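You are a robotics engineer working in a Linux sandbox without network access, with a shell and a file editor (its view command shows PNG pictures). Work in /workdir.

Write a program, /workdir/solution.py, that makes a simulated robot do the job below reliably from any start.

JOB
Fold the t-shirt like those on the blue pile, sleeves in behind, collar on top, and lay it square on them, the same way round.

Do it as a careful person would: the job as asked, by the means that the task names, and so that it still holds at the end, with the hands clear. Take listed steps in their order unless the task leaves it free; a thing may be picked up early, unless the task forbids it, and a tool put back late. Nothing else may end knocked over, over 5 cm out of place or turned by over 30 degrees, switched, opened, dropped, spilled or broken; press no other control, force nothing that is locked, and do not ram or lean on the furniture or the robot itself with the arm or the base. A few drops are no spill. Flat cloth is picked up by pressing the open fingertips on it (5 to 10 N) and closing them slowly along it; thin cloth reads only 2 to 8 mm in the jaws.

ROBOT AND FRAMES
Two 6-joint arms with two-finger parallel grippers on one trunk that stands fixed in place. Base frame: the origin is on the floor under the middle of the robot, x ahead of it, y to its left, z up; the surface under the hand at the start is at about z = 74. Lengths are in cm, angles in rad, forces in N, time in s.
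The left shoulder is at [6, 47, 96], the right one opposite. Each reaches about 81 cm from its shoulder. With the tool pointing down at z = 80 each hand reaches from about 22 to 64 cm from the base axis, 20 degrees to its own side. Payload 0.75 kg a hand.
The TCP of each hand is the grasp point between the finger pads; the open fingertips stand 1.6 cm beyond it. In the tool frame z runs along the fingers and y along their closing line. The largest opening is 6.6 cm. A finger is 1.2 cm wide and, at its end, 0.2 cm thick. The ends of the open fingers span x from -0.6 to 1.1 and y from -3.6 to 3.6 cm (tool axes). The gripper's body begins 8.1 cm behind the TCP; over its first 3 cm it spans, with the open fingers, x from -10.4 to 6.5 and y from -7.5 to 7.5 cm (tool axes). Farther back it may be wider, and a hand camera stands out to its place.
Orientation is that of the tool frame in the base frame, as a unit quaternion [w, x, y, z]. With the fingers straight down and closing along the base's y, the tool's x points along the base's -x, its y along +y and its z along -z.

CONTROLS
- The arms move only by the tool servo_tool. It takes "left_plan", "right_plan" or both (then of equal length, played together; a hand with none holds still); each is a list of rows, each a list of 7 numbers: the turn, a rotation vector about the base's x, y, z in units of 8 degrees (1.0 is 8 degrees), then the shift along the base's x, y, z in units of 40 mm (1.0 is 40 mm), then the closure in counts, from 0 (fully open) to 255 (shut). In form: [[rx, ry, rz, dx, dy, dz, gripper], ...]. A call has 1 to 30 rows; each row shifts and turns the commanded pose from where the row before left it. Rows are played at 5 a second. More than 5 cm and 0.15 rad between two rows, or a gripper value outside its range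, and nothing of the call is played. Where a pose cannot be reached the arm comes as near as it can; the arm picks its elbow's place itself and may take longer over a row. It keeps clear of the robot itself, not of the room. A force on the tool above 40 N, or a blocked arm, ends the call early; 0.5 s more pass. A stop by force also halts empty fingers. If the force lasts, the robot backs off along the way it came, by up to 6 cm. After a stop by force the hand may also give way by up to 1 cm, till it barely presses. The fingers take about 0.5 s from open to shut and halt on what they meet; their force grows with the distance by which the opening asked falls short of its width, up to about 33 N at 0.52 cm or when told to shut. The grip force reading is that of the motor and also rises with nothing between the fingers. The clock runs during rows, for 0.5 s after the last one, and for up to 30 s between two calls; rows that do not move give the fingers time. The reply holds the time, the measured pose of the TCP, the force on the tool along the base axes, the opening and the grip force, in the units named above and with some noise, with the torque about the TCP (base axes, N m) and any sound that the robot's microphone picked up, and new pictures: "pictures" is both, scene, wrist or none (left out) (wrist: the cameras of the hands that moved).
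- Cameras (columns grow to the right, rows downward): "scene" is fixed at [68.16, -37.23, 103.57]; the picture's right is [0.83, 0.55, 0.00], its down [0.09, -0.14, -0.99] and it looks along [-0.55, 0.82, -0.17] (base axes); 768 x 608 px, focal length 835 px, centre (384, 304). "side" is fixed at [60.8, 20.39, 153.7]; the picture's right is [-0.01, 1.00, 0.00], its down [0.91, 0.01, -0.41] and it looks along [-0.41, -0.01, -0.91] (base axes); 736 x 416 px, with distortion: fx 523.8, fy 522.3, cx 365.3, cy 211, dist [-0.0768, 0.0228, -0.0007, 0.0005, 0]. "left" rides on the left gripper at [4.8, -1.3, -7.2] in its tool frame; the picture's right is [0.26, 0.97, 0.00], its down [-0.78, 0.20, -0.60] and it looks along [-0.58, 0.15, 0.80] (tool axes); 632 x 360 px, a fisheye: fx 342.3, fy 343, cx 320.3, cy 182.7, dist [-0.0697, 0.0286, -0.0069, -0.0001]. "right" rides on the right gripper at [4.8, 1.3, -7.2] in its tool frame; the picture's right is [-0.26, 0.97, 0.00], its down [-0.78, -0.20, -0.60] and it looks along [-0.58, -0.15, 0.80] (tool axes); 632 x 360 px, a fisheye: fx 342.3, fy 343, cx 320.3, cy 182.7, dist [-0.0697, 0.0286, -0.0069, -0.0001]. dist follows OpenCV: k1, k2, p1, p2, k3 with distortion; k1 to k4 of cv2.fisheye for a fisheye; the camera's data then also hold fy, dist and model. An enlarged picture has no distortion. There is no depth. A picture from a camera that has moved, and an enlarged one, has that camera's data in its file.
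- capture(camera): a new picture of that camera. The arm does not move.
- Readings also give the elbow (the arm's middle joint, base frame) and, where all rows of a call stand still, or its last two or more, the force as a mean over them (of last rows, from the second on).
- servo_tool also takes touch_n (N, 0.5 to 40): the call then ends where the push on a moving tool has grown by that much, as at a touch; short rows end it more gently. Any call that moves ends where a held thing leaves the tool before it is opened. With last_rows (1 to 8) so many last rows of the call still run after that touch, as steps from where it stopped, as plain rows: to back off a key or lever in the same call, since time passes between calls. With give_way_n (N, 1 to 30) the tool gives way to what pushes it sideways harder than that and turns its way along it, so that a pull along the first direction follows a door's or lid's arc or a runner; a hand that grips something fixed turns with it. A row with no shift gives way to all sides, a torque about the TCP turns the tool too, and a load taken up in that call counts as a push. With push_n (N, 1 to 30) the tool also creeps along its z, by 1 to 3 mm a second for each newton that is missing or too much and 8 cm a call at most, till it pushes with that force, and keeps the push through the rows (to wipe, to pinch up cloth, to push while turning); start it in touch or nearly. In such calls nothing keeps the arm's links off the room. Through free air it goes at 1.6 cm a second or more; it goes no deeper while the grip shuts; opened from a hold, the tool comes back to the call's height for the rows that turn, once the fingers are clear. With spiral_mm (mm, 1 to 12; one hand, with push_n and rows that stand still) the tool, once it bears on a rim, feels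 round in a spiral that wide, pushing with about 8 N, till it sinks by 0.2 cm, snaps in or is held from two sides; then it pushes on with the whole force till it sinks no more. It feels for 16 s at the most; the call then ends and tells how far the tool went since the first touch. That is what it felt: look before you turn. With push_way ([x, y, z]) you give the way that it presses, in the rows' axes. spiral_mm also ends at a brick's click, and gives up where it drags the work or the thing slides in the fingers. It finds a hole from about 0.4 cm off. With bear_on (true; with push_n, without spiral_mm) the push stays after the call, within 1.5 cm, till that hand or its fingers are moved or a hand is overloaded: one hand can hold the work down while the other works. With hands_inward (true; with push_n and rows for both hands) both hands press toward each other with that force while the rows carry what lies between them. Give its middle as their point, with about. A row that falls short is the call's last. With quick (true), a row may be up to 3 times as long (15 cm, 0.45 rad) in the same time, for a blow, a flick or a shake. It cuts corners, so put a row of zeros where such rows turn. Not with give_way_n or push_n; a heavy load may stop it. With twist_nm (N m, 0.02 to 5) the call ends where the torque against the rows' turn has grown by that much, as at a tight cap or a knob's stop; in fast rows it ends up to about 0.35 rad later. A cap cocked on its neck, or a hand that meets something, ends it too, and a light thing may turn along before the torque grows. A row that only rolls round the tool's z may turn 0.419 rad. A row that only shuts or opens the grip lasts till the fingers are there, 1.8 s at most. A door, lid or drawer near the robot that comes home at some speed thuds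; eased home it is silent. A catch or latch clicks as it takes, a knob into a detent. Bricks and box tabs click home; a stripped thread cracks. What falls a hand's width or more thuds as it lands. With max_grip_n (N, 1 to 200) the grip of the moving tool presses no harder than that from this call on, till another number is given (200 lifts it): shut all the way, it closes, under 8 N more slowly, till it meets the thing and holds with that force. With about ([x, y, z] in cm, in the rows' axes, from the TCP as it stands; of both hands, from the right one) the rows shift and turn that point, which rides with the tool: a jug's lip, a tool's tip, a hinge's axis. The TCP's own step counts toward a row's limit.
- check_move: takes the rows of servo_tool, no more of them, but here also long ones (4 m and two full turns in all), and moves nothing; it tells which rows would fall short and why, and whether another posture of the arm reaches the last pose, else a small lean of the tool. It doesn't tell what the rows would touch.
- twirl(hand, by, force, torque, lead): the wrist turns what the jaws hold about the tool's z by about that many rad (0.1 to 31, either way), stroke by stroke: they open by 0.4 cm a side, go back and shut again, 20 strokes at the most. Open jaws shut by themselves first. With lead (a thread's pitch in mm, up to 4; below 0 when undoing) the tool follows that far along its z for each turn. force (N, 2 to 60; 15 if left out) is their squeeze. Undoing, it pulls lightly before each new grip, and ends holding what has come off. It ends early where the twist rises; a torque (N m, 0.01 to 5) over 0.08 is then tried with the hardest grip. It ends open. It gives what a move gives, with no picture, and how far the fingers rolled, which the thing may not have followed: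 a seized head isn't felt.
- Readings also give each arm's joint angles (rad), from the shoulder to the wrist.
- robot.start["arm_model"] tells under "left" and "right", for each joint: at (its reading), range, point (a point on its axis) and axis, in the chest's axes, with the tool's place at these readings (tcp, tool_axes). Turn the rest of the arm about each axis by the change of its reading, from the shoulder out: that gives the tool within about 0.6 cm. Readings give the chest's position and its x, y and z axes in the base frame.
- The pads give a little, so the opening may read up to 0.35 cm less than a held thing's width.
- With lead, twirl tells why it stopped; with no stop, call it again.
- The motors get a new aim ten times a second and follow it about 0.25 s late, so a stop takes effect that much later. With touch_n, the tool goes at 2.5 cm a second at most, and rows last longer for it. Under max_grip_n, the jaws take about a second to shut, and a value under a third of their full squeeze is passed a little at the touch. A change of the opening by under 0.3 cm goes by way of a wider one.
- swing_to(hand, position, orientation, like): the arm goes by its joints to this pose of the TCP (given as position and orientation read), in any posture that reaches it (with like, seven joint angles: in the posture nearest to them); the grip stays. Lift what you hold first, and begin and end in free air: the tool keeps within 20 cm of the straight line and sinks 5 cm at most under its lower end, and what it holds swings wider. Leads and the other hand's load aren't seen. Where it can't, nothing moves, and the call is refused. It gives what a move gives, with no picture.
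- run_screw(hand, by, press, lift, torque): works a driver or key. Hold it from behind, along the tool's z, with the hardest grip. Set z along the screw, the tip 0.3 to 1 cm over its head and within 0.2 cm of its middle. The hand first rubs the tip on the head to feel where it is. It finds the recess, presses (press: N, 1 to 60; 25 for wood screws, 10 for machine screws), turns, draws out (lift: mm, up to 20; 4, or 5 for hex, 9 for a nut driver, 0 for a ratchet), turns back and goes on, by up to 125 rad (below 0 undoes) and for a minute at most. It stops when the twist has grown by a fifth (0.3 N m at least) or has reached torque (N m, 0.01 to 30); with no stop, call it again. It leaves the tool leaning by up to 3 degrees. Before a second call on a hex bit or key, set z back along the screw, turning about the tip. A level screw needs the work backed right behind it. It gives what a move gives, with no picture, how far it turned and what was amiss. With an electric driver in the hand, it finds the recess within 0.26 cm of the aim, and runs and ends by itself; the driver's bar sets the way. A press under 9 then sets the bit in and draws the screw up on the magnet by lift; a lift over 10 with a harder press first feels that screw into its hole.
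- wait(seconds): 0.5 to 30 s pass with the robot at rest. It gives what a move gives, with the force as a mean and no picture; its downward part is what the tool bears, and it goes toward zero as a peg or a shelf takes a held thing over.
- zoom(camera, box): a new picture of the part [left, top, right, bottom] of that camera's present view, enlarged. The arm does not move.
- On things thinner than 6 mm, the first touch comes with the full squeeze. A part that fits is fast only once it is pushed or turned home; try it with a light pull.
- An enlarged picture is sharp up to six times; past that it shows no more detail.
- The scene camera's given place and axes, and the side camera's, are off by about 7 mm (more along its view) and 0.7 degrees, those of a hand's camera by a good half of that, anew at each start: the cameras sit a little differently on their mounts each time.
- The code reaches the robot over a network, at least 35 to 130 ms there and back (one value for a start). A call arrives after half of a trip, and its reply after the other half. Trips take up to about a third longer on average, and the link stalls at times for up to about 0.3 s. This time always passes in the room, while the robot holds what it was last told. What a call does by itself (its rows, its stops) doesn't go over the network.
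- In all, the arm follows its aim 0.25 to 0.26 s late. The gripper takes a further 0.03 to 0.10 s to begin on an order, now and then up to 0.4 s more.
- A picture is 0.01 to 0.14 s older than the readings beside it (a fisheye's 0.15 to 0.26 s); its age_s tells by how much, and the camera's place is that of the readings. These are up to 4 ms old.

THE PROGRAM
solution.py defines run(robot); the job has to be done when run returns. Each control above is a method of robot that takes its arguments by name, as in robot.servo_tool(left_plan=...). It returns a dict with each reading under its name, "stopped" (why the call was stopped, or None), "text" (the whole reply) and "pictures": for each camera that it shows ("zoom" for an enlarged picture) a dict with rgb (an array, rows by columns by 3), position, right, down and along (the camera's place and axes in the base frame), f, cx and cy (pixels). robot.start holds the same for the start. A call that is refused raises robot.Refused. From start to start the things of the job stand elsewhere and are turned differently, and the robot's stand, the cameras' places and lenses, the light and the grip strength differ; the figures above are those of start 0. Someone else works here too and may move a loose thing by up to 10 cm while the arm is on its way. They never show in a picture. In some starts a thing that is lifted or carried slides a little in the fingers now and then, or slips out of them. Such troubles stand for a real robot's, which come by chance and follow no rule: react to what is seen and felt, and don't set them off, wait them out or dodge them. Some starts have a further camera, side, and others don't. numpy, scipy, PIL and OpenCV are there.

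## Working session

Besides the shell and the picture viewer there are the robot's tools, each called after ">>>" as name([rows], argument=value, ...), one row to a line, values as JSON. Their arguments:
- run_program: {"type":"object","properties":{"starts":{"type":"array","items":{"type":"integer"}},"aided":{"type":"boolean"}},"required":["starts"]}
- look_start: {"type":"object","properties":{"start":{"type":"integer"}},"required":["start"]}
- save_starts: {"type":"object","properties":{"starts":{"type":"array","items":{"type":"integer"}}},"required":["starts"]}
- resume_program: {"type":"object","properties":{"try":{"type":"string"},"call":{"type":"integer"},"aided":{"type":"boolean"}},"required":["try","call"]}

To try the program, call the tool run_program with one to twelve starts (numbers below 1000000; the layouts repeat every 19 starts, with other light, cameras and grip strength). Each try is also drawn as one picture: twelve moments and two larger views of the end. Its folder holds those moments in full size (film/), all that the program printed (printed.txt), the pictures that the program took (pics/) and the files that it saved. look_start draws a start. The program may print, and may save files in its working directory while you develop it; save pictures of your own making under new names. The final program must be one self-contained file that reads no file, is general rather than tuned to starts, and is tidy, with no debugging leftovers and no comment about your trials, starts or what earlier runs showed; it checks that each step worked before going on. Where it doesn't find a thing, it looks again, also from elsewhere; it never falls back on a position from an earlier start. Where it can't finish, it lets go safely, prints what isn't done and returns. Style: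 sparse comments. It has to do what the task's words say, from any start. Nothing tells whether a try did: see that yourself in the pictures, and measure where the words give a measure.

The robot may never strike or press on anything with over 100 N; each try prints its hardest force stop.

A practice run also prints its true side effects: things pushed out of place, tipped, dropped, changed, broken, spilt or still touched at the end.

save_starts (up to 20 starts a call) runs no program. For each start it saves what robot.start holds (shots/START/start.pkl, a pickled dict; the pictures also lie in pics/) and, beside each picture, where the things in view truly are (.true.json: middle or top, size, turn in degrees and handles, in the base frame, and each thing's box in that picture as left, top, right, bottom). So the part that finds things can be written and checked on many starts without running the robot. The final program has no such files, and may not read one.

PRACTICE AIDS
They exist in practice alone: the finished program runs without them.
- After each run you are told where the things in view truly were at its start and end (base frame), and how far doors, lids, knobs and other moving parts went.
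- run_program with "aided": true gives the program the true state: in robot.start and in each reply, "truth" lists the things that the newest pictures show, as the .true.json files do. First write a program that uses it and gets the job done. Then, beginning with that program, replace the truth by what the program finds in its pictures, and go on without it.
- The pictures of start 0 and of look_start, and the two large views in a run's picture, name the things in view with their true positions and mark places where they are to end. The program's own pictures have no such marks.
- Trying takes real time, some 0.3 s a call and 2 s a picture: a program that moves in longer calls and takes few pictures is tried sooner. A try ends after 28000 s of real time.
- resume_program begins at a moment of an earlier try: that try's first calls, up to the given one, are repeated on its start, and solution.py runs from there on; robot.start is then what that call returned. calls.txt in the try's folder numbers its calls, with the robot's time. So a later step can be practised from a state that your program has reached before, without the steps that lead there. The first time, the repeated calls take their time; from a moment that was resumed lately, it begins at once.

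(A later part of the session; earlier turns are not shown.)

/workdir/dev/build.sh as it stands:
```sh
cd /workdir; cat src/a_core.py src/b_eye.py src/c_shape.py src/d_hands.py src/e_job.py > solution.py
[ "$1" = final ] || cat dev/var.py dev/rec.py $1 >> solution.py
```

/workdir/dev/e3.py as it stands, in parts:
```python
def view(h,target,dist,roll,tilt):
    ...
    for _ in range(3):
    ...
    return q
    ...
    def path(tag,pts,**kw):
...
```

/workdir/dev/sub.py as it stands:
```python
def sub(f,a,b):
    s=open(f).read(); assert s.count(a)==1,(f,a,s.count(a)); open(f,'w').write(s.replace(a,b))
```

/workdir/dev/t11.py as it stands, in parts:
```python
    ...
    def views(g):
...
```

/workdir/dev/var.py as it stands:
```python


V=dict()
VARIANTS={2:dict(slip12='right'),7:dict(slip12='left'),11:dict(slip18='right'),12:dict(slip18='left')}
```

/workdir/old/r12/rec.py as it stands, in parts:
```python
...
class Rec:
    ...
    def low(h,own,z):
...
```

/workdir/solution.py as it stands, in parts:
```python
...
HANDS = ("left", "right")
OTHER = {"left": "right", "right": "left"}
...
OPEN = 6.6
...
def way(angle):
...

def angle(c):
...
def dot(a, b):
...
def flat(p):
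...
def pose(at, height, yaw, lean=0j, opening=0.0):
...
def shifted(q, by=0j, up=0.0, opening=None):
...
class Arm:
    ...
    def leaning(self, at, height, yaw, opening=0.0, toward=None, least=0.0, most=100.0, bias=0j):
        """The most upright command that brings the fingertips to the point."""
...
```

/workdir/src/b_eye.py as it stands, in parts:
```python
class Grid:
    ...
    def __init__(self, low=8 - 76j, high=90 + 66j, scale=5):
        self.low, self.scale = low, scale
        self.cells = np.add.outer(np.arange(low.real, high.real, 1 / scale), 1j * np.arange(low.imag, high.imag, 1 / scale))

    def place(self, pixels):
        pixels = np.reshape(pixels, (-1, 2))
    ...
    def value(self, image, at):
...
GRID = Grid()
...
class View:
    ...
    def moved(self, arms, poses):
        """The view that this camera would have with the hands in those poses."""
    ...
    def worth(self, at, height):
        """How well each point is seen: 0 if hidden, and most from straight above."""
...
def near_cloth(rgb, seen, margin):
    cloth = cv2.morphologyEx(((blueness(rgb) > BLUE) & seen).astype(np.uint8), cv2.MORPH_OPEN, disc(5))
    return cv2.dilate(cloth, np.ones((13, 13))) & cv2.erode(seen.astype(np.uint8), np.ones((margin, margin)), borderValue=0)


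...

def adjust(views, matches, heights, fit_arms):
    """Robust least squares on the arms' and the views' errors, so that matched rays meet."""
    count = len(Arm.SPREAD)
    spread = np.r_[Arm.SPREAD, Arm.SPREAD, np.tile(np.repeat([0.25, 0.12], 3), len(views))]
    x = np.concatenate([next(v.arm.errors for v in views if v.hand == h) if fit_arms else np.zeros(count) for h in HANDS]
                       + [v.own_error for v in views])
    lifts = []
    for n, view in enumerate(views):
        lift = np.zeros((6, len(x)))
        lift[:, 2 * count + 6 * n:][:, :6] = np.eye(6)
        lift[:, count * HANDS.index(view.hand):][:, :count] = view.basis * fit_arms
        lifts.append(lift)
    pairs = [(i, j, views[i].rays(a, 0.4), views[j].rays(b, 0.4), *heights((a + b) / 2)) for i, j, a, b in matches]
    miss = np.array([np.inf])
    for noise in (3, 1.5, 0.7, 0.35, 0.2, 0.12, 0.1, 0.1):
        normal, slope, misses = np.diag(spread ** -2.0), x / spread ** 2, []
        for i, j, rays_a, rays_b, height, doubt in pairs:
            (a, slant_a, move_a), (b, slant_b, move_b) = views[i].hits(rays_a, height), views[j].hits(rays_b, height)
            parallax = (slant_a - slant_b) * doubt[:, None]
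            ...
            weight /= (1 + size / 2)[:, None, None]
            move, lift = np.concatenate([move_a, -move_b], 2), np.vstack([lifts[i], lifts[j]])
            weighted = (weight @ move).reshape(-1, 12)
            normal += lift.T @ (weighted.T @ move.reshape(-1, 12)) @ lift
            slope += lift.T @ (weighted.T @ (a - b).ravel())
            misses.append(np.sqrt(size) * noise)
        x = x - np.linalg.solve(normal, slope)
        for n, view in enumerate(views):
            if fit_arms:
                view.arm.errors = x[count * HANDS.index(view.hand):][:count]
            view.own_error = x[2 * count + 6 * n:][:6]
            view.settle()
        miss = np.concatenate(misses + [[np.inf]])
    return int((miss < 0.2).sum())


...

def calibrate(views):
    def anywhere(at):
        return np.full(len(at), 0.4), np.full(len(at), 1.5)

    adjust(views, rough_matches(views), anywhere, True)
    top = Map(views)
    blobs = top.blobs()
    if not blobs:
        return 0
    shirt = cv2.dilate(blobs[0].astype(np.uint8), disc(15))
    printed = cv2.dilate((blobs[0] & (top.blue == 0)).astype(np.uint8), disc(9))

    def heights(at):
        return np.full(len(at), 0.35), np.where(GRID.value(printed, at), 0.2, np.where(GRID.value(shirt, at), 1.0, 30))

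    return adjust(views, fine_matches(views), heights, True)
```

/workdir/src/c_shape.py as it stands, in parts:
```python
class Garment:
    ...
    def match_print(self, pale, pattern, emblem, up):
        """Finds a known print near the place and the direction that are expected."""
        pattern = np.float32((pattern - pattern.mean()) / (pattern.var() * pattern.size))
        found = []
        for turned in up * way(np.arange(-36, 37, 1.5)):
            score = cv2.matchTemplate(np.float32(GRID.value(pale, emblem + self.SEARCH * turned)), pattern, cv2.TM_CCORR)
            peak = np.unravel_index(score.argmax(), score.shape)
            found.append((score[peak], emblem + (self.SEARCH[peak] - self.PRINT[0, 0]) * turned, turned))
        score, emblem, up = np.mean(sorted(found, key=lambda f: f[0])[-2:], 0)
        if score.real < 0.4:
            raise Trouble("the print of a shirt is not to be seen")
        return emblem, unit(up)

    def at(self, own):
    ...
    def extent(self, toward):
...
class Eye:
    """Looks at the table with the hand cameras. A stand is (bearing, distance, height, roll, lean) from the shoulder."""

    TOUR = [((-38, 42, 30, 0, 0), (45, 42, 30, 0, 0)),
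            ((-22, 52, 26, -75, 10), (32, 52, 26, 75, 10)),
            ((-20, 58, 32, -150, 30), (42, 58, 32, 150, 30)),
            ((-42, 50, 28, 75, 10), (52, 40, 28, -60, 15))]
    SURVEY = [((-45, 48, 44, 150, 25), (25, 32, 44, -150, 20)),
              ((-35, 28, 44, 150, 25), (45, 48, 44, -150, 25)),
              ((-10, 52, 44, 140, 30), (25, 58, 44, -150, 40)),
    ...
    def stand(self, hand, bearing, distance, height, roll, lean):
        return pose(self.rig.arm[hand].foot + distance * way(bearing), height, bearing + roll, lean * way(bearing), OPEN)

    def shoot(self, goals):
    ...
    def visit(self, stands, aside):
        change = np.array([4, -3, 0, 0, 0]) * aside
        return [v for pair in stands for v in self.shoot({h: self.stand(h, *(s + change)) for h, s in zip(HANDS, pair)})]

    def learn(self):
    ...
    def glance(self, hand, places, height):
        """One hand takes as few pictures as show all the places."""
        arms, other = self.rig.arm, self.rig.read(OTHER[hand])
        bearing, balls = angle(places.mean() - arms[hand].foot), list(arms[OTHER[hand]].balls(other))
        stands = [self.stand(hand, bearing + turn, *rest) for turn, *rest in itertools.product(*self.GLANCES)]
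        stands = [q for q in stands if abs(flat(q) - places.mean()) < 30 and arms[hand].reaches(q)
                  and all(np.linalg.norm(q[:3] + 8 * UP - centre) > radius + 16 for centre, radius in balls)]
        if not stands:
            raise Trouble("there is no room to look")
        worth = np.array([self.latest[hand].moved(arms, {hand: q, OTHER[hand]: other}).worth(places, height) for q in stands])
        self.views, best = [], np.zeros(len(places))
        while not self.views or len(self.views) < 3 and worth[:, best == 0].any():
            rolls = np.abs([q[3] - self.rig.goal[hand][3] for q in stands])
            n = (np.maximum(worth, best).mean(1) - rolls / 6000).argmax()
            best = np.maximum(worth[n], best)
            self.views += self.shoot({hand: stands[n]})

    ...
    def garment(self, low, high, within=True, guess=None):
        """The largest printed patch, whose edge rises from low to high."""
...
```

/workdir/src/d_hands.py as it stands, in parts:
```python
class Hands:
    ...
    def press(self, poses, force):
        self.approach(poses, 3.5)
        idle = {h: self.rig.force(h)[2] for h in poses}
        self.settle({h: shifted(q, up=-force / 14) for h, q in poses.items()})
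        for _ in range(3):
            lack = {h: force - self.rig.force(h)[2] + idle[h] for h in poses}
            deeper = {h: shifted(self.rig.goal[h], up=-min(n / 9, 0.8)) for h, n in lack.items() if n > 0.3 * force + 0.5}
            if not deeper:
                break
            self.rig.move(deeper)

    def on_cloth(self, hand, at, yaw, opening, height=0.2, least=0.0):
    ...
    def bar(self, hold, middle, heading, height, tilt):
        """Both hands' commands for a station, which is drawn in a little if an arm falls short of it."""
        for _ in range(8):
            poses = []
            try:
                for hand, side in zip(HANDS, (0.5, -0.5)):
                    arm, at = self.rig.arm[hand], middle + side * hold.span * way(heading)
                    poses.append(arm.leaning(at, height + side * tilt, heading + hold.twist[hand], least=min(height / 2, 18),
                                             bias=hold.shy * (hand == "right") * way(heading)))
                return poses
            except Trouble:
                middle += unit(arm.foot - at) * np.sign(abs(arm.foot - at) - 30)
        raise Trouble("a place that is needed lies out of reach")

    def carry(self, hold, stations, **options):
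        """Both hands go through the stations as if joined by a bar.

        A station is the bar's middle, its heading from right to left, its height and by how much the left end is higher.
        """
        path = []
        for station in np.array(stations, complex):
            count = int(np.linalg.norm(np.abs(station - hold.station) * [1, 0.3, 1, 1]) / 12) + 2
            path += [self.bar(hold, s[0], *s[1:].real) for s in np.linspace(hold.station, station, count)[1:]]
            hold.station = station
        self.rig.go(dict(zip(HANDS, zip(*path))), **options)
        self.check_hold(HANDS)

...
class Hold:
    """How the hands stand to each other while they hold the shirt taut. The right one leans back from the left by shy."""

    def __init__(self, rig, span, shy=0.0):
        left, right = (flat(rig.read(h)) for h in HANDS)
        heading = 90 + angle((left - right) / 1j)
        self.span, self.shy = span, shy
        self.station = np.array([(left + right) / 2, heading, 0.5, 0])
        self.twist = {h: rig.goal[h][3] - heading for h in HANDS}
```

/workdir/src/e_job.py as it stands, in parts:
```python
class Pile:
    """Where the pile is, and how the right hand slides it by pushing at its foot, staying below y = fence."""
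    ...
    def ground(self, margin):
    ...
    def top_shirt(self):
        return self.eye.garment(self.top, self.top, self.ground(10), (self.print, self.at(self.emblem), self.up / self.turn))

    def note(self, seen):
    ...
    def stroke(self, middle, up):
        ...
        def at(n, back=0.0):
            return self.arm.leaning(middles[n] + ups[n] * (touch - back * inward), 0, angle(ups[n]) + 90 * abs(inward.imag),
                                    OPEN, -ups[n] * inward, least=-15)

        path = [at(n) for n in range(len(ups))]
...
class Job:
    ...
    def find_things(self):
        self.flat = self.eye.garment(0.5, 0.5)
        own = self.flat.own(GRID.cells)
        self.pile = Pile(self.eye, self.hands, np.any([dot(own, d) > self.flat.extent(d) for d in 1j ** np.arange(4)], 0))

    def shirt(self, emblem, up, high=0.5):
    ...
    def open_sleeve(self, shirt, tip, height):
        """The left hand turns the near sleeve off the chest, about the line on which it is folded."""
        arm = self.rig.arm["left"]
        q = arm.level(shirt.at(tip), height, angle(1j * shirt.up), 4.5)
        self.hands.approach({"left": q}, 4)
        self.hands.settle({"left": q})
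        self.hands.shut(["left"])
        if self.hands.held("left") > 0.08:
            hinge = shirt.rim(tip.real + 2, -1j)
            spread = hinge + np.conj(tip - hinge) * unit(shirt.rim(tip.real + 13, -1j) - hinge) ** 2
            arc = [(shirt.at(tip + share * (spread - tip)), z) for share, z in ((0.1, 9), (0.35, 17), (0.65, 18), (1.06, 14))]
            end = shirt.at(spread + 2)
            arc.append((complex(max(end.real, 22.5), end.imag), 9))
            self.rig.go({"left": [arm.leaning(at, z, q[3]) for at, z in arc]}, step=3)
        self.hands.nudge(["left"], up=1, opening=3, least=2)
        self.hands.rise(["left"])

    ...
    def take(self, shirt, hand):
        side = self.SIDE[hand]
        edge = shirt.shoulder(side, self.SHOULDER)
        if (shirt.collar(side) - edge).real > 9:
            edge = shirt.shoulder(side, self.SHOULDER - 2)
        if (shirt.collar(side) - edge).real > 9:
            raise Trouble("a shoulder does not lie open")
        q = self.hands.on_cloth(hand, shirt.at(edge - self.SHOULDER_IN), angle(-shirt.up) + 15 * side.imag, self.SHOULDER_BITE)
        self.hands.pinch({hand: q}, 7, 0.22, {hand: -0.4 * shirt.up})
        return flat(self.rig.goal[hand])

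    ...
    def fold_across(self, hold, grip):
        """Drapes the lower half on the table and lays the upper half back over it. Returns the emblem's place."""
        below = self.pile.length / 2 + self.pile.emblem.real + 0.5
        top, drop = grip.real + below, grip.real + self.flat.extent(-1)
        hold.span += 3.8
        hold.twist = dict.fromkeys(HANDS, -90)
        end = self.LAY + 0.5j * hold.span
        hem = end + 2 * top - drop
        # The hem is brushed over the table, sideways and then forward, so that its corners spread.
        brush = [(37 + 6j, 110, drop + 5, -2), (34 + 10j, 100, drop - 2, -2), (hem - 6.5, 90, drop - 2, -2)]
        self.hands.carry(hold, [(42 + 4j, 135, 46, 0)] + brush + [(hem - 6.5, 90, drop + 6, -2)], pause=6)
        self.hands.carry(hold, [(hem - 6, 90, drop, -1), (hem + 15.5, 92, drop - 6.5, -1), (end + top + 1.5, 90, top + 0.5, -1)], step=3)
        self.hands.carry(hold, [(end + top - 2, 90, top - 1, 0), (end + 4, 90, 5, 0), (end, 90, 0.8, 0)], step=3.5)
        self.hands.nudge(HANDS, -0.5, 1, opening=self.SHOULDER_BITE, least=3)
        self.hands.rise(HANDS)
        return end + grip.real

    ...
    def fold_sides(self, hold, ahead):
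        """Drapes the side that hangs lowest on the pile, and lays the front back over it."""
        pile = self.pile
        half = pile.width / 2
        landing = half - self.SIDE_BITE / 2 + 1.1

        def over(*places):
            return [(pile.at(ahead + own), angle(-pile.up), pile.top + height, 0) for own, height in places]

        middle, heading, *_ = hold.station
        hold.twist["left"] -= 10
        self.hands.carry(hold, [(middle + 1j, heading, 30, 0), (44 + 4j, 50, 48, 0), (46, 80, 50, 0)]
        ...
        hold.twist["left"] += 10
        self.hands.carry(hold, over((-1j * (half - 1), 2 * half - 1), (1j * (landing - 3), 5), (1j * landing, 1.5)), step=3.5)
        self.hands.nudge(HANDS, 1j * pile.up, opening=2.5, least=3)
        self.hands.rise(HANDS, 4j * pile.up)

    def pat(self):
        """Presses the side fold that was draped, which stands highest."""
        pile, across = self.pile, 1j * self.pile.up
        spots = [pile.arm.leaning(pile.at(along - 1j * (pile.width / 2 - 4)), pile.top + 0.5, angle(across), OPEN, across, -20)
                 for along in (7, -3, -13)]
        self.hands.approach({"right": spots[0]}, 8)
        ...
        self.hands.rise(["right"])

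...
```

```bash
cd /workdir && cp solution.py /tmp/before.py && python - <<'E'
import sys; sys.path.insert(0,'dev')
from sub import sub
f='src/b_eye.py'
sub(f,'''        self.cells = np.add.outer(np.arange(low.real, high.real, 1 / scale), 1j * np.arange(low.imag, high.imag, 1 / scale))
''','''        self.cells = np.add.outer(np.arange(low.real, high.real, 1 / scale),
                                  np.arange(low.imag, high.imag, 1 / scale) * 1j)
''')
sub(f,'''    return cv2.dilate(cloth, np.ones((13, 13))) & cv2.erode(seen.astype(np.uint8), np.ones((margin, margin)), borderValue=0)
''','''    inside = cv2.erode(seen.astype(np.uint8), np.ones((margin, margin)), borderValue=0)
    return cv2.dilate(cloth, np.ones((13, 13))) & inside
''')
sub(f,'''    x = np.concatenate([next(v.arm.errors for v in views if v.hand == h) if fit_arms else np.zeros(count) for h in HANDS]
                       + [v.own_error for v in views])
''','''    x = np.concatenate([next(v.arm.errors for v in views if v.hand == h) for h in HANDS] + [v.own_error for v in views])
''')
sub(f,"def adjust(views, matches, heights, fit_arms):","def adjust(views, matches, heights):")
sub(f,"view.basis * fit_arms","view.basis")
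sub(f,'''            if fit_arms:
                view.arm.errors''','''            view.arm.errors''')
sub(f,"anywhere, True)","anywhere)")
sub(f,"heights, True)","heights)")
sub(f,'''def calibrate(views):
''','''def calibrate(views):
    """Fits the errors of the arms to the views. Returns how many matches then agree."""

''')
f='src/c_shape.py'
sub(f,'''            score = cv2.matchTemplate(np.float32(GRID.value(pale, emblem + self.SEARCH * turned)), pattern, cv2.TM_CCORR)
''','''            around = np.float32(GRID.value(pale, emblem + self.SEARCH * turned))
            score = cv2.matchTemplate(around, pattern, cv2.TM_CCORR)
''')
sub(f,'''"""Looks at the table with the hand cameras. A stand''','''"""Looks with the hand cameras. A stand''')
sub(f,'''        return pose(self.rig.arm[hand].foot + distance * way(bearing), height, bearing + roll, lean * way(bearing), OPEN)
''','''        out = way(bearing)
        return pose(self.rig.arm[hand].foot + distance * out, height, bearing + roll, lean * out, OPEN)
''')
sub(f,'''        return [v for pair in stands for v in self.shoot({h: self.stand(h, *(s + change)) for h, s in zip(HANDS, pair)})]
''','''        goals = [{h: self.stand(h, *(s + change)) for h, s in zip(HANDS, pair)} for pair in stands]
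        return [view for pair in goals for view in self.shoot(pair)]
''')
sub(f,'''        worth = np.array([self.latest[hand].moved(arms, {hand: q, OTHER[hand]: other}).worth(places, height) for q in stands])
''','''        worth = np.array([self.latest[hand].moved(arms, {hand: q, OTHER[hand]: other}).worth(places, height)
                          for q in stands])
''')
f='src/d_hands.py'
sub(f,'''            deeper = {h: shifted(self.rig.goal[h], up=-min(n / 9, 0.8)) for h, n in lack.items() if n > 0.3 * force + 0.5}
''','''            deeper = {h: shifted(self.rig.goal[h], up=-min(n / 9, 0.8))
                      for h, n in lack.items() if n > 0.3 * force + 0.5}
''')
sub(f,'''                    poses.append(arm.leaning(at, height + side * tilt, heading + hold.twist[hand], least=min(height / 2, 18),
                                             bias=hold.shy * (hand == "right") * way(heading)))
''','''                    poses.append(arm.leaning(at, height + side * tilt, heading + hold.twist[hand],
                                             least=min(height / 2, 18),
                                             bias=hold.shy * (hand == "right") * way(heading)))
''')
sub(f,"its height and by how much the left end is higher.","its height, and its rise toward the left.")
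sub(f,'''"""How the hands stand to each other while they hold the shirt taut. The right one leans back from the left by shy."""''','''"""How the hands stand while they hold the shirt taut. The right one leans back from the left by shy."""''')
f='src/e_job.py'
sub(f,'''        return self.eye.garment(self.top, self.top, self.ground(10), (self.print, self.at(self.emblem), self.up / self.turn))
''','''        guess = self.print, self.at(self.emblem), self.up / self.turn
        return self.eye.garment(self.top, self.top, self.ground(10), guess)
''')
sub(f,'''            return self.arm.leaning(middles[n] + ups[n] * (touch - back * inward), 0, angle(ups[n]) + 90 * abs(inward.imag),
                                    OPEN, -ups[n] * inward, least=-15)
''','''            tip, yaw = middles[n] + ups[n] * (touch - back * inward), angle(ups[n]) + 90 * abs(inward.imag)
            return self.arm.leaning(tip, 0, yaw, OPEN, -ups[n] * inward, least=-15)
''')
sub(f,'''        self.pile = Pile(self.eye, self.hands, np.any([dot(own, d) > self.flat.extent(d) for d in 1j ** np.arange(4)], 0))
''','''        elsewhere = np.any([dot(own, d) > self.flat.extent(d) for d in 1j ** np.arange(4)], 0)
        self.pile = Pile(self.eye, self.hands, elsewhere)
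''')
sub(f,'''            arc = [(shirt.at(tip + share * (spread - tip)), z) for share, z in ((0.1, 9), (0.35, 17), (0.65, 18), (1.06, 14))]
''','''            arc = [(shirt.at(tip + share * (spread - tip)), z)
                   for share, z in ((0.1, 9), (0.35, 17), (0.65, 18), (1.06, 14))]
''')
sub(f,'''        q = self.hands.on_cloth(hand, shirt.at(edge - self.SHOULDER_IN), angle(-shirt.up) + 15 * side.imag, self.SHOULDER_BITE)
''','''        yaw = angle(-shirt.up) + 15 * side.imag
        q = self.hands.on_cloth(hand, shirt.at(edge - self.SHOULDER_IN), yaw, self.SHOULDER_BITE)
''')
sub(f,'''(hem + 15.5, 92, drop - 6.5, -1), (end + top + 1.5, 90, top + 0.5, -1)], step=3)
''','''(hem + 15.5, 92, drop - 6.5, -1),
                                (end + top + 1.5, 90, top + 0.5, -1)], step=3)
''')
sub(f,'''2 * half - 1), (1j * (landing - 3), 5), (1j * landing, 1.5)), step=3.5)
''','''2 * half - 1), (1j * (landing - 3), 5), (1j * landing, 1.5)),
                         step=3.5)
''')
sub(f,'''        pile, across = self.pile, 1j * self.pile.up
        spots = [pile.arm.leaning(pile.at(along - 1j * (pile.width / 2 - 4)), pile.top + 0.5, angle(across), OPEN, across, -20)
''','''        pile = self.pile
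        across, line = 1j * pile.up, -1j * (pile.width / 2 - 4)
        spots = [pile.arm.leaning(pile.at(line + along), pile.top + 0.5, angle(across), OPEN, across, -20)
''')
E
printf '\n\nV=dict()\nVARIANTS={}\n' > dev/var.py
awk 'length>120{print FILENAME":"FNR": "$0}' src/*.py; sh dev/build.sh dev/dry.py; python dev/fake.py 22_176 21_135 2>&1 | tail -3; grep 'TROUBLE\|Error' /tmp/f/out.txt | head; cat dev/packet.py dev/logs.py; cat dev/dry.py | head -30
```

```text
22_176 204.20000000000016 6.86787223815918
21_135 192.8000000000001 6.727185487747192
# draws the packet in the true frame of the pile's top shirt, from the last survey
import sys,pickle,glob; sys.path[:0]=['/workdir','/workdir/dev']
import numpy as np, solution as S
from solution import *
from logs import load
S.say=lambda *a:0
run=int(sys.argv[1]); ims=[]
for d in sorted(glob.glob('/workdir/runs/%03d_*'%run),key=lambda d:int(d.split('start')[1])):
    n=int(d.split('start')[1]); L=[e for e in load(f'{run}_{n}') if e['cam'] in HANDS and 'grow' in e['tag']][-8:]
    if not L: continue
    class R: start=pickle.load(open(f'/workdir/shots/{n%19}/start.pkl','rb'))
    rig=Rig(R); views=[]
    for h in HANDS: rig.arm[h].errors=L[-1]['errors'][h]
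    for e in L:
        rig.reply=e['read']; rig.goal=e['goal']; views.append(View(e['pic'],e['cam'],rig.arm,{h:rig.read(h) for h in HANDS}))
    P=[t for e in L for t in e['truth'] or [] if 'folded blue' in t['name'] and t['centre'][2]>76]
    T=[t for e in L for t in e['truth'] or [] if 'work' in t['name']]
    if not P: P=[t for e in load(f'{run}_{n}') if 'put_pile' not in e['tag'] for t in e['truth'] or [] if 'folded blue' in t['name'] and t['centre'][2]>76]
    c,up=flat(P[-1]['centre']),way(P[-1]['yaw']+90)
    m=Map(views,4.8); k=9; g=Grid(-25-21j,25+21j,k); at=(c+g.cells*up-GRID.low)*GRID.scale
    im=cv2.remap(m.rgb.astype(np.float32),np.float32(at.imag),np.float32(at.real),cv2.INTER_CUBIC); im=np.ascontiguousarray(np.clip(im*1.3,0,255).astype(np.uint8)[::-1,::-1,::-1])
    px=lambda z:(int((21-z.imag)*k),int((25-z.real)*k))
    cv2.rectangle(im,px(18.6+14.3j),px(-18.6-14.3j),(0,255,255),1)
    for p in T[-1]['corners']+[T[-1]['neck']]: cv2.circle(im,px((flat(p)-c)/up),3,(0,0,255),-1)
    cv2.putText(im,'%d top %.1f'%(n,T[-1]['top_z']-77.9),(4,14),0,.5,(0,0,255),1); ims.append(im)
while len(ims)%4: ims.append(ims[0]*0)
cv2.imwrite('/tmp/packet.png',np.vstack([np.hstack(ims[i:i+4]) for i in range(0,len(ims),4)]))
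import pickle,cv2,numpy as np
def load(run):
    a,b=run.split('_',1); out=[]
    import glob
    d=glob.glob('/workdir/runs/%03d_*start%s'%(int(a),b))+glob.glob('/workdir/runs/%03d_*start%s_*'%(int(a),b))
    with open(d[0]+'/log.pkl','rb') as f:
        while True:
            try: e=pickle.load(f)
            except EOFError: break
            if 'pic' in e: e['pic']['rgb']=np.ascontiguousarray(cv2.imdecode(e['pic'].pop('jpg'),1)[:,:,::-1])
            out.append(e)
    return out


# dry run: the folded shapes are made up
V['pics']=0
Hands.held=lambda s,h:0.8
def fake(first,neck,up,L):
    g=Garment.__new__(Garment); g.origin=g.emblem=neck-22.2*up; g.up=up; c=(GRID.cells-neck)/up; g.cells=GRID.cells[(c.real<np.minimum(1.8,1.8-(abs(c.imag)-7)*.45))&(c.real>-L)&(abs(c.imag)<23.5)]; g.flap_tip=lambda side:1.4-7j
    class T: seen=np.ones(GRID.cells.shape,bool)
    g.top=T; g.print=first.print; return g
_g3=Eye.garment
def garment3(self,*a,**k):
    w=where()
    if 'find_things' in w:
        g=_g3(self,*a,**k)
        if not hasattr(self,'first'): self.first=g; self.n=0
        return g
    if 'take_sh' in w:
        self.n+=1; n=self.first.at(22.2); return fake(self.first,complex(max(n.real,48.5) if self.n==1 else 46.5,min(n.imag,-15)),self.first.up,65)
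    return fake(self.first,25.5+22j,-1+0j,35)
Eye.garment=garment3
Pile.follow=lambda s:0
Pile.grow=lambda s,x:True
_bar=Hands.bar
def bar2(self,hold,middle,heading,height,tilt):
    l,r=_bar(self,hold,middle,heading,height,tilt); d=abs((flat(l)+flat(r))/2-middle)
    say('      bar',np.round(middle,1),'%.0f h=%.1f'%(heading,height),'lean %d/%d'%(np.hypot(*l[4:6]),np.hypot(*r[4:6])),'yaw %d/%d'%(l[3],r[3]),'!!%d'%d if d>1.5 else ''); return l,r
Hands.bar=bar2
```

```bash
cd /workdir && sh dev/build.sh final && wc solution.py && cat solution.py | sed -n 1,420p
```

```text
 1171  6731 55814 solution.py
"""Fold the t-shirt and lay it on the blue pile.

Points on the table are complex numbers x + iy in cm; angles are in degrees.
A pose is [x, y, z of the fingertips, yaw, lean x, lean y, opening].
"""
import contextlib
import itertools

import cv2
import numpy as np
from scipy import ndimage
from scipy.spatial.transform import Rotation as Rot

HANDS = ("left", "right")
OTHER = {"left": "right", "right": "left"}
TABLE = 74.0
OPEN = 6.6
TIP = 1.6
DOWN = Rot.from_matrix(np.diag([-1.0, 1.0, -1.0]))
UP = np.array([0.0, 0.0, 1.0])


class Trouble(Exception):
    pass


def way(angle):
    return np.exp(1j * np.radians(angle))


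def angle(c):
    return np.degrees(np.angle(c))


def unit(c):
    return c / abs(c)


def dot(a, b):
    return (a * np.conj(b)).real


def flat(p):
    return complex(p[0], p[1])


def patch(low, high):
    return np.add.outer(np.linspace(low.real, high.real, 7), 1j * np.linspace(low.imag, high.imag, 7)).ravel()


def raised(at, height):
    return np.stack([at.real, at.imag, np.full(at.shape, TABLE + height)], -1)


def pose(at, height, yaw, lean=0j, opening=0.0):
    return np.array([at.real, at.imag, TABLE + height, yaw, lean.real, lean.imag, opening])


def shifted(q, by=0j, up=0.0, opening=None):
    q = q + [by.real, by.imag, up, 0, 0, 0, 0]
    if opening is not None:
        q[6] = opening
    return q


def attitude(q):
    lean = Rot.from_rotvec(np.stack([q[..., 5], -q[..., 4], 0 * q[..., 4]], -1), degrees=True)
    return lean * Rot.from_rotvec(q[..., 3:4] * UP, degrees=True) * DOWN


def pose_of(tip, turn, yaw_near, opening):
    z = turn.apply(UP)
    lean = unit(flat(z) + 1e-9) * np.degrees(np.arccos(np.clip(-z[2], -1, 1)))
    q = pose(flat(tip), tip[2] - TABLE, yaw_near, lean, opening)
    q[3] -= (attitude(q).inv() * turn).as_rotvec(degrees=True)[2]
    return q


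class Arm:
    """Geometry of one arm, and the fitted difference between its readings and its true pose."""

    SPREAD = np.repeat([2.5, 0.3, 0.25, 0.4, 0.35], [6, 6, 3, 3, 3])
    BODY = np.array([(-10.4, 0, -9.7), (6.5, 0, -9.7), (0, 7.5, -9.7), (0, -7.5, -9.7)])

    def __init__(self, start, hand):
        model = start["arm_model"][hand]
        points = np.array(model["point"])
        self.shoulder = points[1] + start["chest position"]
        self.foot = flat(self.shoulder)
        self.upper = np.linalg.norm(points[3] - points[1])
        self.fore = np.linalg.norm(points[5] - points[3])
        self.hand = np.linalg.norm(model["tcp"] - points[5]) + TIP
        self.errors = np.zeros(len(self.SPREAD))

    def links(self, q):
        tool = attitude(q).as_matrix()
        wrist = q[:3] - self.hand * tool[:, 2]
        d = wrist - self.shoulder
        span = np.linalg.norm(d)
        bend = (self.upper ** 2 + span ** 2 - self.fore ** 2) / (2 * self.upper * span)
        stoop = np.arctan2(abs(flat(d)), d[2]) - np.arccos(min(bend, 1.0))
        out = unit(flat(d)) * np.sin(stoop)
        elbow = self.shoulder + self.upper * np.array([out.real, out.imag, np.cos(stoop)])
        fore = (wrist - elbow) / np.linalg.norm(wrist - elbow)
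        across = np.array([-d[1], d[0], 0]) / abs(flat(d))
        hinge = np.cross(fore, tool[:, 2])
        axes = np.array([UP, across, across, fore, hinge / np.linalg.norm(hinge), tool[:, 2]])
        return elbow, wrist, axes, tool

    def balls(self, q):
        """Centres and radii that cover the forearm and the gripper."""
        elbow, wrist, _, tool = self.links(q)
        gripper = q[:3] + np.array([(0, 0, -4), (0, 0, -11), (0, 0, -17), (-9, 0, -14)]) @ tool.T
        return zip(np.vstack([np.linspace(elbow, wrist, 8), gripper]), [6] * 9 + [9, 7, 6])

    def reaches(self, q):
        elbow, wrist, axes, tool = self.links(q)
        return (np.linalg.norm(wrist - self.shoulder) < self.upper + self.fore - 0.9 - (q[2] - TABLE) / 50
                and elbow[2] > self.shoulder[2] + 5.2
                and -0.5 < axes[3] @ axes[5] < 0.975
                and axes[4] @ axes[1] > 0.2
                and axes[4] @ tool[:, 1] > -0.985
                and max(q[2], TABLE) + (self.BODY @ tool[2]).min() > TABLE + 1.2)

    def leaning(self, at, height, yaw, opening=0.0, toward=None, least=0.0, most=100.0, bias=0j):
        """The most upright command that brings the fingertips to the point."""
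        toward = unit(at - self.foot) if toward is None else toward
        yaw = np.clip(yaw, *(angle(at - self.foot) + np.array([-161, 161])))
        for lean in np.arange(least, most, 3.0):
            q = pose(at, height, yaw, bias + toward * lean, opening)
            if self.reaches(q) and self.reaches(self.aimed(q)):
                return self.aimed(q)
        raise Trouble("a place that is needed lies out of reach")

    def eased(self, q):
        """The command, leaning further out if it has to."""
        out = unit(flat(q) - self.foot)
        more = (q + [0, 0, 0, 0, lean * out.real, lean * out.imag, 0] for lean in range(0, 40, 2))
        return next(filter(self.reaches, more), q)

    def level(self, at, height, yaw, opening, least=0.0):
        """Like leaning, with both fingertips at one height and room to press; the yaw yields as far as it must."""
        outward = angle(at - self.foot)
        for most in (32, 38, 47):
            for turn in np.linspace(yaw, outward + 160 * round((yaw - outward) / 200), 12):
                with contextlib.suppress(Trouble):
                    toward = way(turn) * np.sign(dot(way(turn), at - self.foot))
                    return shifted(self.leaning(at, height - 1.5, turn, opening, toward, least, most), up=1.5)
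        raise Trouble("a place that is needed lies out of reach")

    def error_basis(self, q):
        """Maps the error terms to a turn (degrees) about the fingertips and a shift (cm)."""
        elbow, wrist, axes, tool = self.links(q)
        pivots = np.array([self.shoulder, self.shoulder, elbow, wrist, wrist, wrist])
        basis = np.zeros((6, len(self.SPREAD)))
        basis[:3, :6] = basis[:3, 6:12] = axes.T
        basis[3:, 6:12] = np.radians(np.cross(axes, q[:3] - pivots)).T
        basis[3:, 12:15] = np.eye(3)
        basis[:3, 15:18] = basis[3:, 18:] = tool
        return basis

    def aimed(self, q):
        """What to ask for so that the fingers truly get to q."""
        error = self.error_basis(q)[:, :15] @ self.errors[:15]
        return pose_of(q[:3] - error[3:], Rot.from_rotvec(-error[:3], degrees=True) * attitude(q), q[3], q[6])


class Rig:
    """Moves the hands through absolute poses."""

    def __init__(self, robot):
        self.robot = robot
        self.reply = robot.start
        self.arm = {h: Arm(robot.start, h) for h in HANDS}
        self.goal = {h: np.zeros(7) for h in HANDS}
        self.goal = {h: self.read(h) for h in HANDS}
        for q in self.goal.values():
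            q[3:6] *= np.abs(q[3:6]).max() > 3

    def read(self, hand):
        w, *xyz = self.reply[hand + "_orientation"]
        turn = Rot.from_quat([*xyz, w])
        tip = self.reply[hand + "_position"] + turn.apply(TIP * UP)
        return pose_of(tip, turn, self.goal[hand][3], self.reply[hand + "_opening"])

    def force(self, hand):
        return np.array(self.reply.get(hand + "_mean force") or self.reply[hand + "_contact_force"])

    @staticmethod
    def rows(track):
        turns = attitude(track)
        return np.c_[(turns[1:] * turns[:-1].inv()).as_rotvec(degrees=True) / 8,
                     np.diff(track[:, :3] - turns.apply(TIP * UP), axis=0) / 4,
                     np.clip(255 * (1 - track[1:, 6] / OPEN), 0, 255)]

    def tracks(self, paths, step, twist, least, pause):
        tracks = {h: self.goal[h][None] for h in paths}
        for stops in zip(*(np.atleast_2d(p) for p in paths.values())):
            count = least
            while True:
                legs = {h: np.linspace(tracks[h][-1], q, count + 1) for h, q in zip(paths, stops)}
                rows = np.vstack([self.rows(leg) for leg in legs.values()])
                excess = max(np.linalg.norm(rows[:, :3], axis=1).max() * 8 / twist,
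                             np.linalg.norm(rows[:, 3:6], axis=1).max() * 4 / step)
                if excess <= 1:
                    break
                count = max(count + 1, int(count * excess))
            tracks = {h: np.vstack([tracks[h], legs[h][1:]]) for h in paths}
        return {h: np.vstack([t] + [t[-1]] * pause) for h, t in tracks.items()}

    def move(self, paths, step=4.5, least=1, pause=0, **options):
        """Plays the paths together; False if the robot ended the move early."""
        if step > 5:
            options["quick"] = True
        tracks = self.tracks(paths, step, 18 if step > 5 else 8.4, least, pause)
        for first in range(0, len(next(iter(tracks.values()))) - 1, 30):
            parts = {h: t[first:first + 31] for h, t in tracks.items()}
            self.reply = self.robot.servo_tool(**{h + "_plan": self.rows(t).tolist() for h, t in parts.items()},
                                               **options)
            if self.reply["stopped"] or "out of reach" in self.reply["text"]:
                for h, t in parts.items():
                    self.resume_from(h, t)
                return False
            self.goal.update({h: t[-1] for h, t in parts.items()})
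        return True

    def resume_from(self, hand, track):
        fine = np.vstack([np.linspace(a, b, 8) for a, b in zip(track, track[1:])])
        now = self.read(hand)
        gap = np.linalg.norm(fine[:, :3] - now[:3], axis=1) + 15 * (attitude(fine) * attitude(now).inv()).magnitude()
        self.goal[hand] = fine[(gap + np.abs(fine[:, 6] - now[6]) / 5).argmin()]
        if gap.min() > 1.8:
            self.goal[hand][:6] = self.read(hand)[:6]

    def go(self, paths, **options):
        """Like move, but goes on past a row that fell short, and gives up at a stop."""
        paths = {h: np.atleast_2d(p) for h, p in paths.items()}
        while all(map(len, paths.values())) and not self.move(paths, **options):
            if self.reply["stopped"]:
                raise Trouble("a move was stopped: " + self.reply["stopped"])
            passed = sum(np.linalg.norm(p[:, :3] - self.goal[h][:3], axis=1) for h, p in paths.items()).argmin()
            paths = {h: p[passed + 1:] for h, p in paths.items()}


class Grid:
    """A top view of the table."""

    def __init__(self, low=8 - 76j, high=90 + 66j, scale=5):
        self.low, self.scale = low, scale
        self.cells = np.add.outer(np.arange(low.real, high.real, 1 / scale),
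                                  np.arange(low.imag, high.imag, 1 / scale) * 1j)

    def place(self, pixels):
        pixels = np.reshape(pixels, (-1, 2))
        return self.low + (pixels[:, 1] + 1j * pixels[:, 0]) / self.scale

    def value(self, image, at):
        at = (np.asarray(at) - self.low) * self.scale
        return image[np.clip(np.rint(at.real).astype(int), 0, image.shape[0] - 1),
                     np.clip(np.rint(at.imag).astype(int), 0, image.shape[1] - 1)]


GRID = Grid()


def disc(size):
    return cv2.getStructuringElement(cv2.MORPH_ELLIPSE, (size, size))


class View:
    """One picture of a hand's fisheye camera, taken with open fingers."""

    FINGERS = ([(-20, 238), (205, 138), (236, 165), (212, 370), (-20, 370)],
               [(422, 84), (660, 108), (660, 370), (508, 370), (422, 135)])

    def __init__(self, picture, hand, arms, poses):
        self.picture, self.hand, self.arm = picture, hand, arms[hand]
        self.pose, self.tip = poses[hand], poses[hand][:3]
        self.basis = self.arm.error_basis(poses[hand])
        self.own_error = np.zeros(6)
        self.settle()
        self.clear = np.ones(picture["rgb"].shape[:2], np.uint8)
        for finger in self.FINGERS:
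            finger = np.array(finger)
            if hand == "left":
                finger[:, 0] = 2 * picture["cx"] - finger[:, 0]
            cv2.fillPoly(self.clear, [finger], 0)
            cv2.polylines(self.clear, [finger], True, 0, 19)
        for centre, radius in arms[OTHER[hand]].balls(poses[OTHER[hand]]):
            u, v = self.pixels(centre)
            size = picture["f"] * radius / np.linalg.norm(centre - self.place)
            cv2.circle(self.clear, (int(u), int(v)), int(1.15 * size) + 9, 0, -1)

    def settle(self):
        error = self.basis @ self.arm.errors + self.own_error
        turn = Rot.from_rotvec(error[:3], degrees=True)
        self.axes = turn.apply([self.picture[k] for k in ("right", "down", "along")])
        self.place = self.tip + turn.apply(self.picture["position"] - self.tip) + error[3:]

    def bent(self, theta):
        k, t2 = self.picture["dist"].tolist(), theta * theta
        return theta * (1 + t2 * (k[0] + t2 * (k[1] + t2 * (k[2] + t2 * k[3]))))

    def pixels(self, points):
        p = self.picture
        x, y, z = np.moveaxis(((points - self.place) @ self.axes.T).astype(np.float32), -1, 0)
        r = np.sqrt(x * x + y * y) + 1e-6
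        theta = np.arctan2(r, z)
        gain = self.bent(theta) / r
        return np.where(theta < 1.1, p["f"] * x * gain + p["cx"] - 0.5, -5000), p["fy"] * y * gain + p["cy"] - 0.5

    def from_above(self, height):
        """The picture laid on the level plane at that height, and where it is of use."""
        u, v = self.pixels(raised(GRID.cells, height))
        u, v = u.astype(np.float32), v.astype(np.float32)
        steep = np.abs(GRID.cells - flat(self.place)) < 1.6 * (self.place[2] - TABLE - height)
        return (cv2.remap(self.picture["rgb"], u, v, cv2.INTER_CUBIC, borderMode=cv2.BORDER_REPLICATE),
                (cv2.remap(self.clear, u, v, cv2.INTER_NEAREST) > 0) & steep)

    def moved(self, arms, poses):
        """The view that this camera would have with the hands in those poses."""
        turn = attitude(poses[self.hand]) * attitude(self.pose).inv()
        axes = {k: turn.apply(self.picture[k]) for k in ("right", "down", "along")}
        place = poses[self.hand][:3] + turn.apply(self.picture["position"] - self.tip)
        return View({**self.picture, **axes, "position": place}, self.hand, arms, poses)

    def worth(self, at, height):
        """How well each point is seen: 0 if hidden, and most from straight above."""
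        u, v = (np.float32(p)[None] for p in self.pixels(raised(at, height)))
        slant = np.abs(at - flat(self.place)) / (self.place[2] - TABLE - height)
        return cv2.remap(self.clear, u, v, cv2.INTER_NEAREST)[0] * np.maximum(1.5 - slant, 0)

    def rays(self, at, height):
        return (raised(at, height) - self.place) @ self.axes.T

    def hits(self, rays, height):
        """Where the rays meet the plane, their slope, and how that changes with the view's six errors."""
        d = rays @ self.axes
        slope = d[:, :2] / d[:, 2:]
        points = self.place + d / d[:, 2:] * (TABLE + height - self.place[2])[:, None]
        motion = np.concatenate([np.radians(np.cross(np.eye(3), (points - self.tip)[:, None])),
                                 np.broadcast_to(np.eye(3), (len(d), 3, 3))], 1)
        change = motion[:, :, :2] - motion[:, :, 2:] * slope[:, None]
        return points[:, :2], slope, change.transpose(0, 2, 1)


def blueness(rgb):
    rgb = cv2.GaussianBlur(rgb.astype(np.float32), (0, 0), 0.8)
    return (rgb[..., 2] - rgb[..., 0]) / (rgb[..., 2] + rgb[..., 0] + 8)


BLUE = 0.14


def texture(rgb, seen):
    grey = np.log(rgb.astype(np.float32).mean(-1) + 5)
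    both = np.dstack([grey, blueness(rgb)]) * seen[..., None]
    weight = seen.astype(np.float32)

    def smooth(sigma):
        return cv2.GaussianBlur(both, (0, 0), sigma) / (cv2.GaussianBlur(weight, (0, 0), sigma)[..., None] + 1e-4)

    return (smooth(0.8) - smooth(5)) * weight[..., None]


def near_cloth(rgb, seen, margin):
    cloth = cv2.morphologyEx(((blueness(rgb) > BLUE) & seen).astype(np.uint8), cv2.MORPH_OPEN, disc(5))
    inside = cv2.erode(seen.astype(np.uint8), np.ones((margin, margin)), borderValue=0)
    return cv2.dilate(cloth, np.ones((13, 13))) & inside


def rough_matches(views):
    """Pairs of views with the table points that look alike in both, however far off the views are."""
    sift = cv2.SIFT_create(400, contrastThreshold=0.012)
    found = []
    for view in views:
        rgb, seen = view.from_above(0.4)
        keys, marks = sift.detectAndCompute(np.ascontiguousarray(rgb[..., 0]), near_cloth(rgb, seen, 9))
        found.append((GRID.place([k.pt for k in keys]), way(np.array([k.angle for k in keys])), marks))
    for (i, (a, turn_a, marks_a)), (j, (b, turn_b, marks_b)) in itertools.combinations(enumerate(found), 2):
        if min(len(a), len(b)) < 5:
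            continue
        cost = (marks_a ** 2).sum(1)[:, None] + (marks_b ** 2).sum(1) - 2 * marks_a @ marks_b.T
        cost[(np.abs(a[:, None] - b) > 18) | (dot(turn_a[:, None], turn_b) < 0.85)] = 3e5
        two = np.partition(cost, 1, axis=1)
        good = (two[:, 0] < 0.6 * two[:, 1]) & (two[:, 0] < 9e4)
        a, b = a[good], b[cost.argmin(1)[good]]
        agree = (np.abs((a - b)[:, None] - (a - b)) < 0.5 + 0.25 * np.abs(a[:, None] - a)).sum(1)
        good = (agree >= 5) & (agree > 0.6 * len(a))
        if good.sum() >= 4:
            yield i, j, a[good], b[good]


def fine_matches(views, half=11, search=9):
    found = []
    for view in views:
        rgb, seen = view.from_above(0.4)
        image, usable = texture(rgb, seen), near_cloth(rgb, seen, 2 * half + 3)
        edge = half + search + 1
        usable[:edge] = usable[-edge:] = usable[:, :edge] = usable[:, -edge:] = 0
        corners = cv2.goodFeaturesToTrack(image[..., 0] - image[..., 1], 70, 0.004, 12, mask=usable, blockSize=9)
        found.append((image, usable, [] if corners is None else corners.reshape(-1, 2).astype(int)))
    for (i, (first, _, corners)), (j, (second, usable, _)) in itertools.combinations(enumerate(found), 2):
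        pairs = []
        for u, v in corners:
            if not usable[v, u]:
                continue
            wide = half + search
            score = cv2.matchTemplate(second[v - wide:v + wide + 1, u - wide:u + wide + 1],
                                      first[v - half:v + half + 1, u - half:u + half + 1], cv2.TM_CCOEFF_NORMED)
            _, best, _, (x, y) = cv2.minMaxLoc(score)
            if best < 0.75 or min(x, y) == 0 or max(x, y) == 2 * search:
                continue
            s = score[y - 1:y + 2, x - 1:x + 2]
            mixed = (s[0, 2] + s[2, 0] - s[0, 0] - s[2, 2]) / 4
            curve = np.array([[2 * best - s[1, 0] - s[1, 2], mixed], [mixed, 2 * best - s[0, 1] - s[2, 1]]])
            if np.linalg.eigvalsh(curve)[0] > 0.015:
                peak = np.linalg.solve(curve, [(s[1, 2] - s[1, 0]) / 2, (s[2, 1] - s[0, 1]) / 2])
                pairs.append([(u, v), peak + (u + x - search, v + y - search)])
        if len(pairs) >= 3:
```

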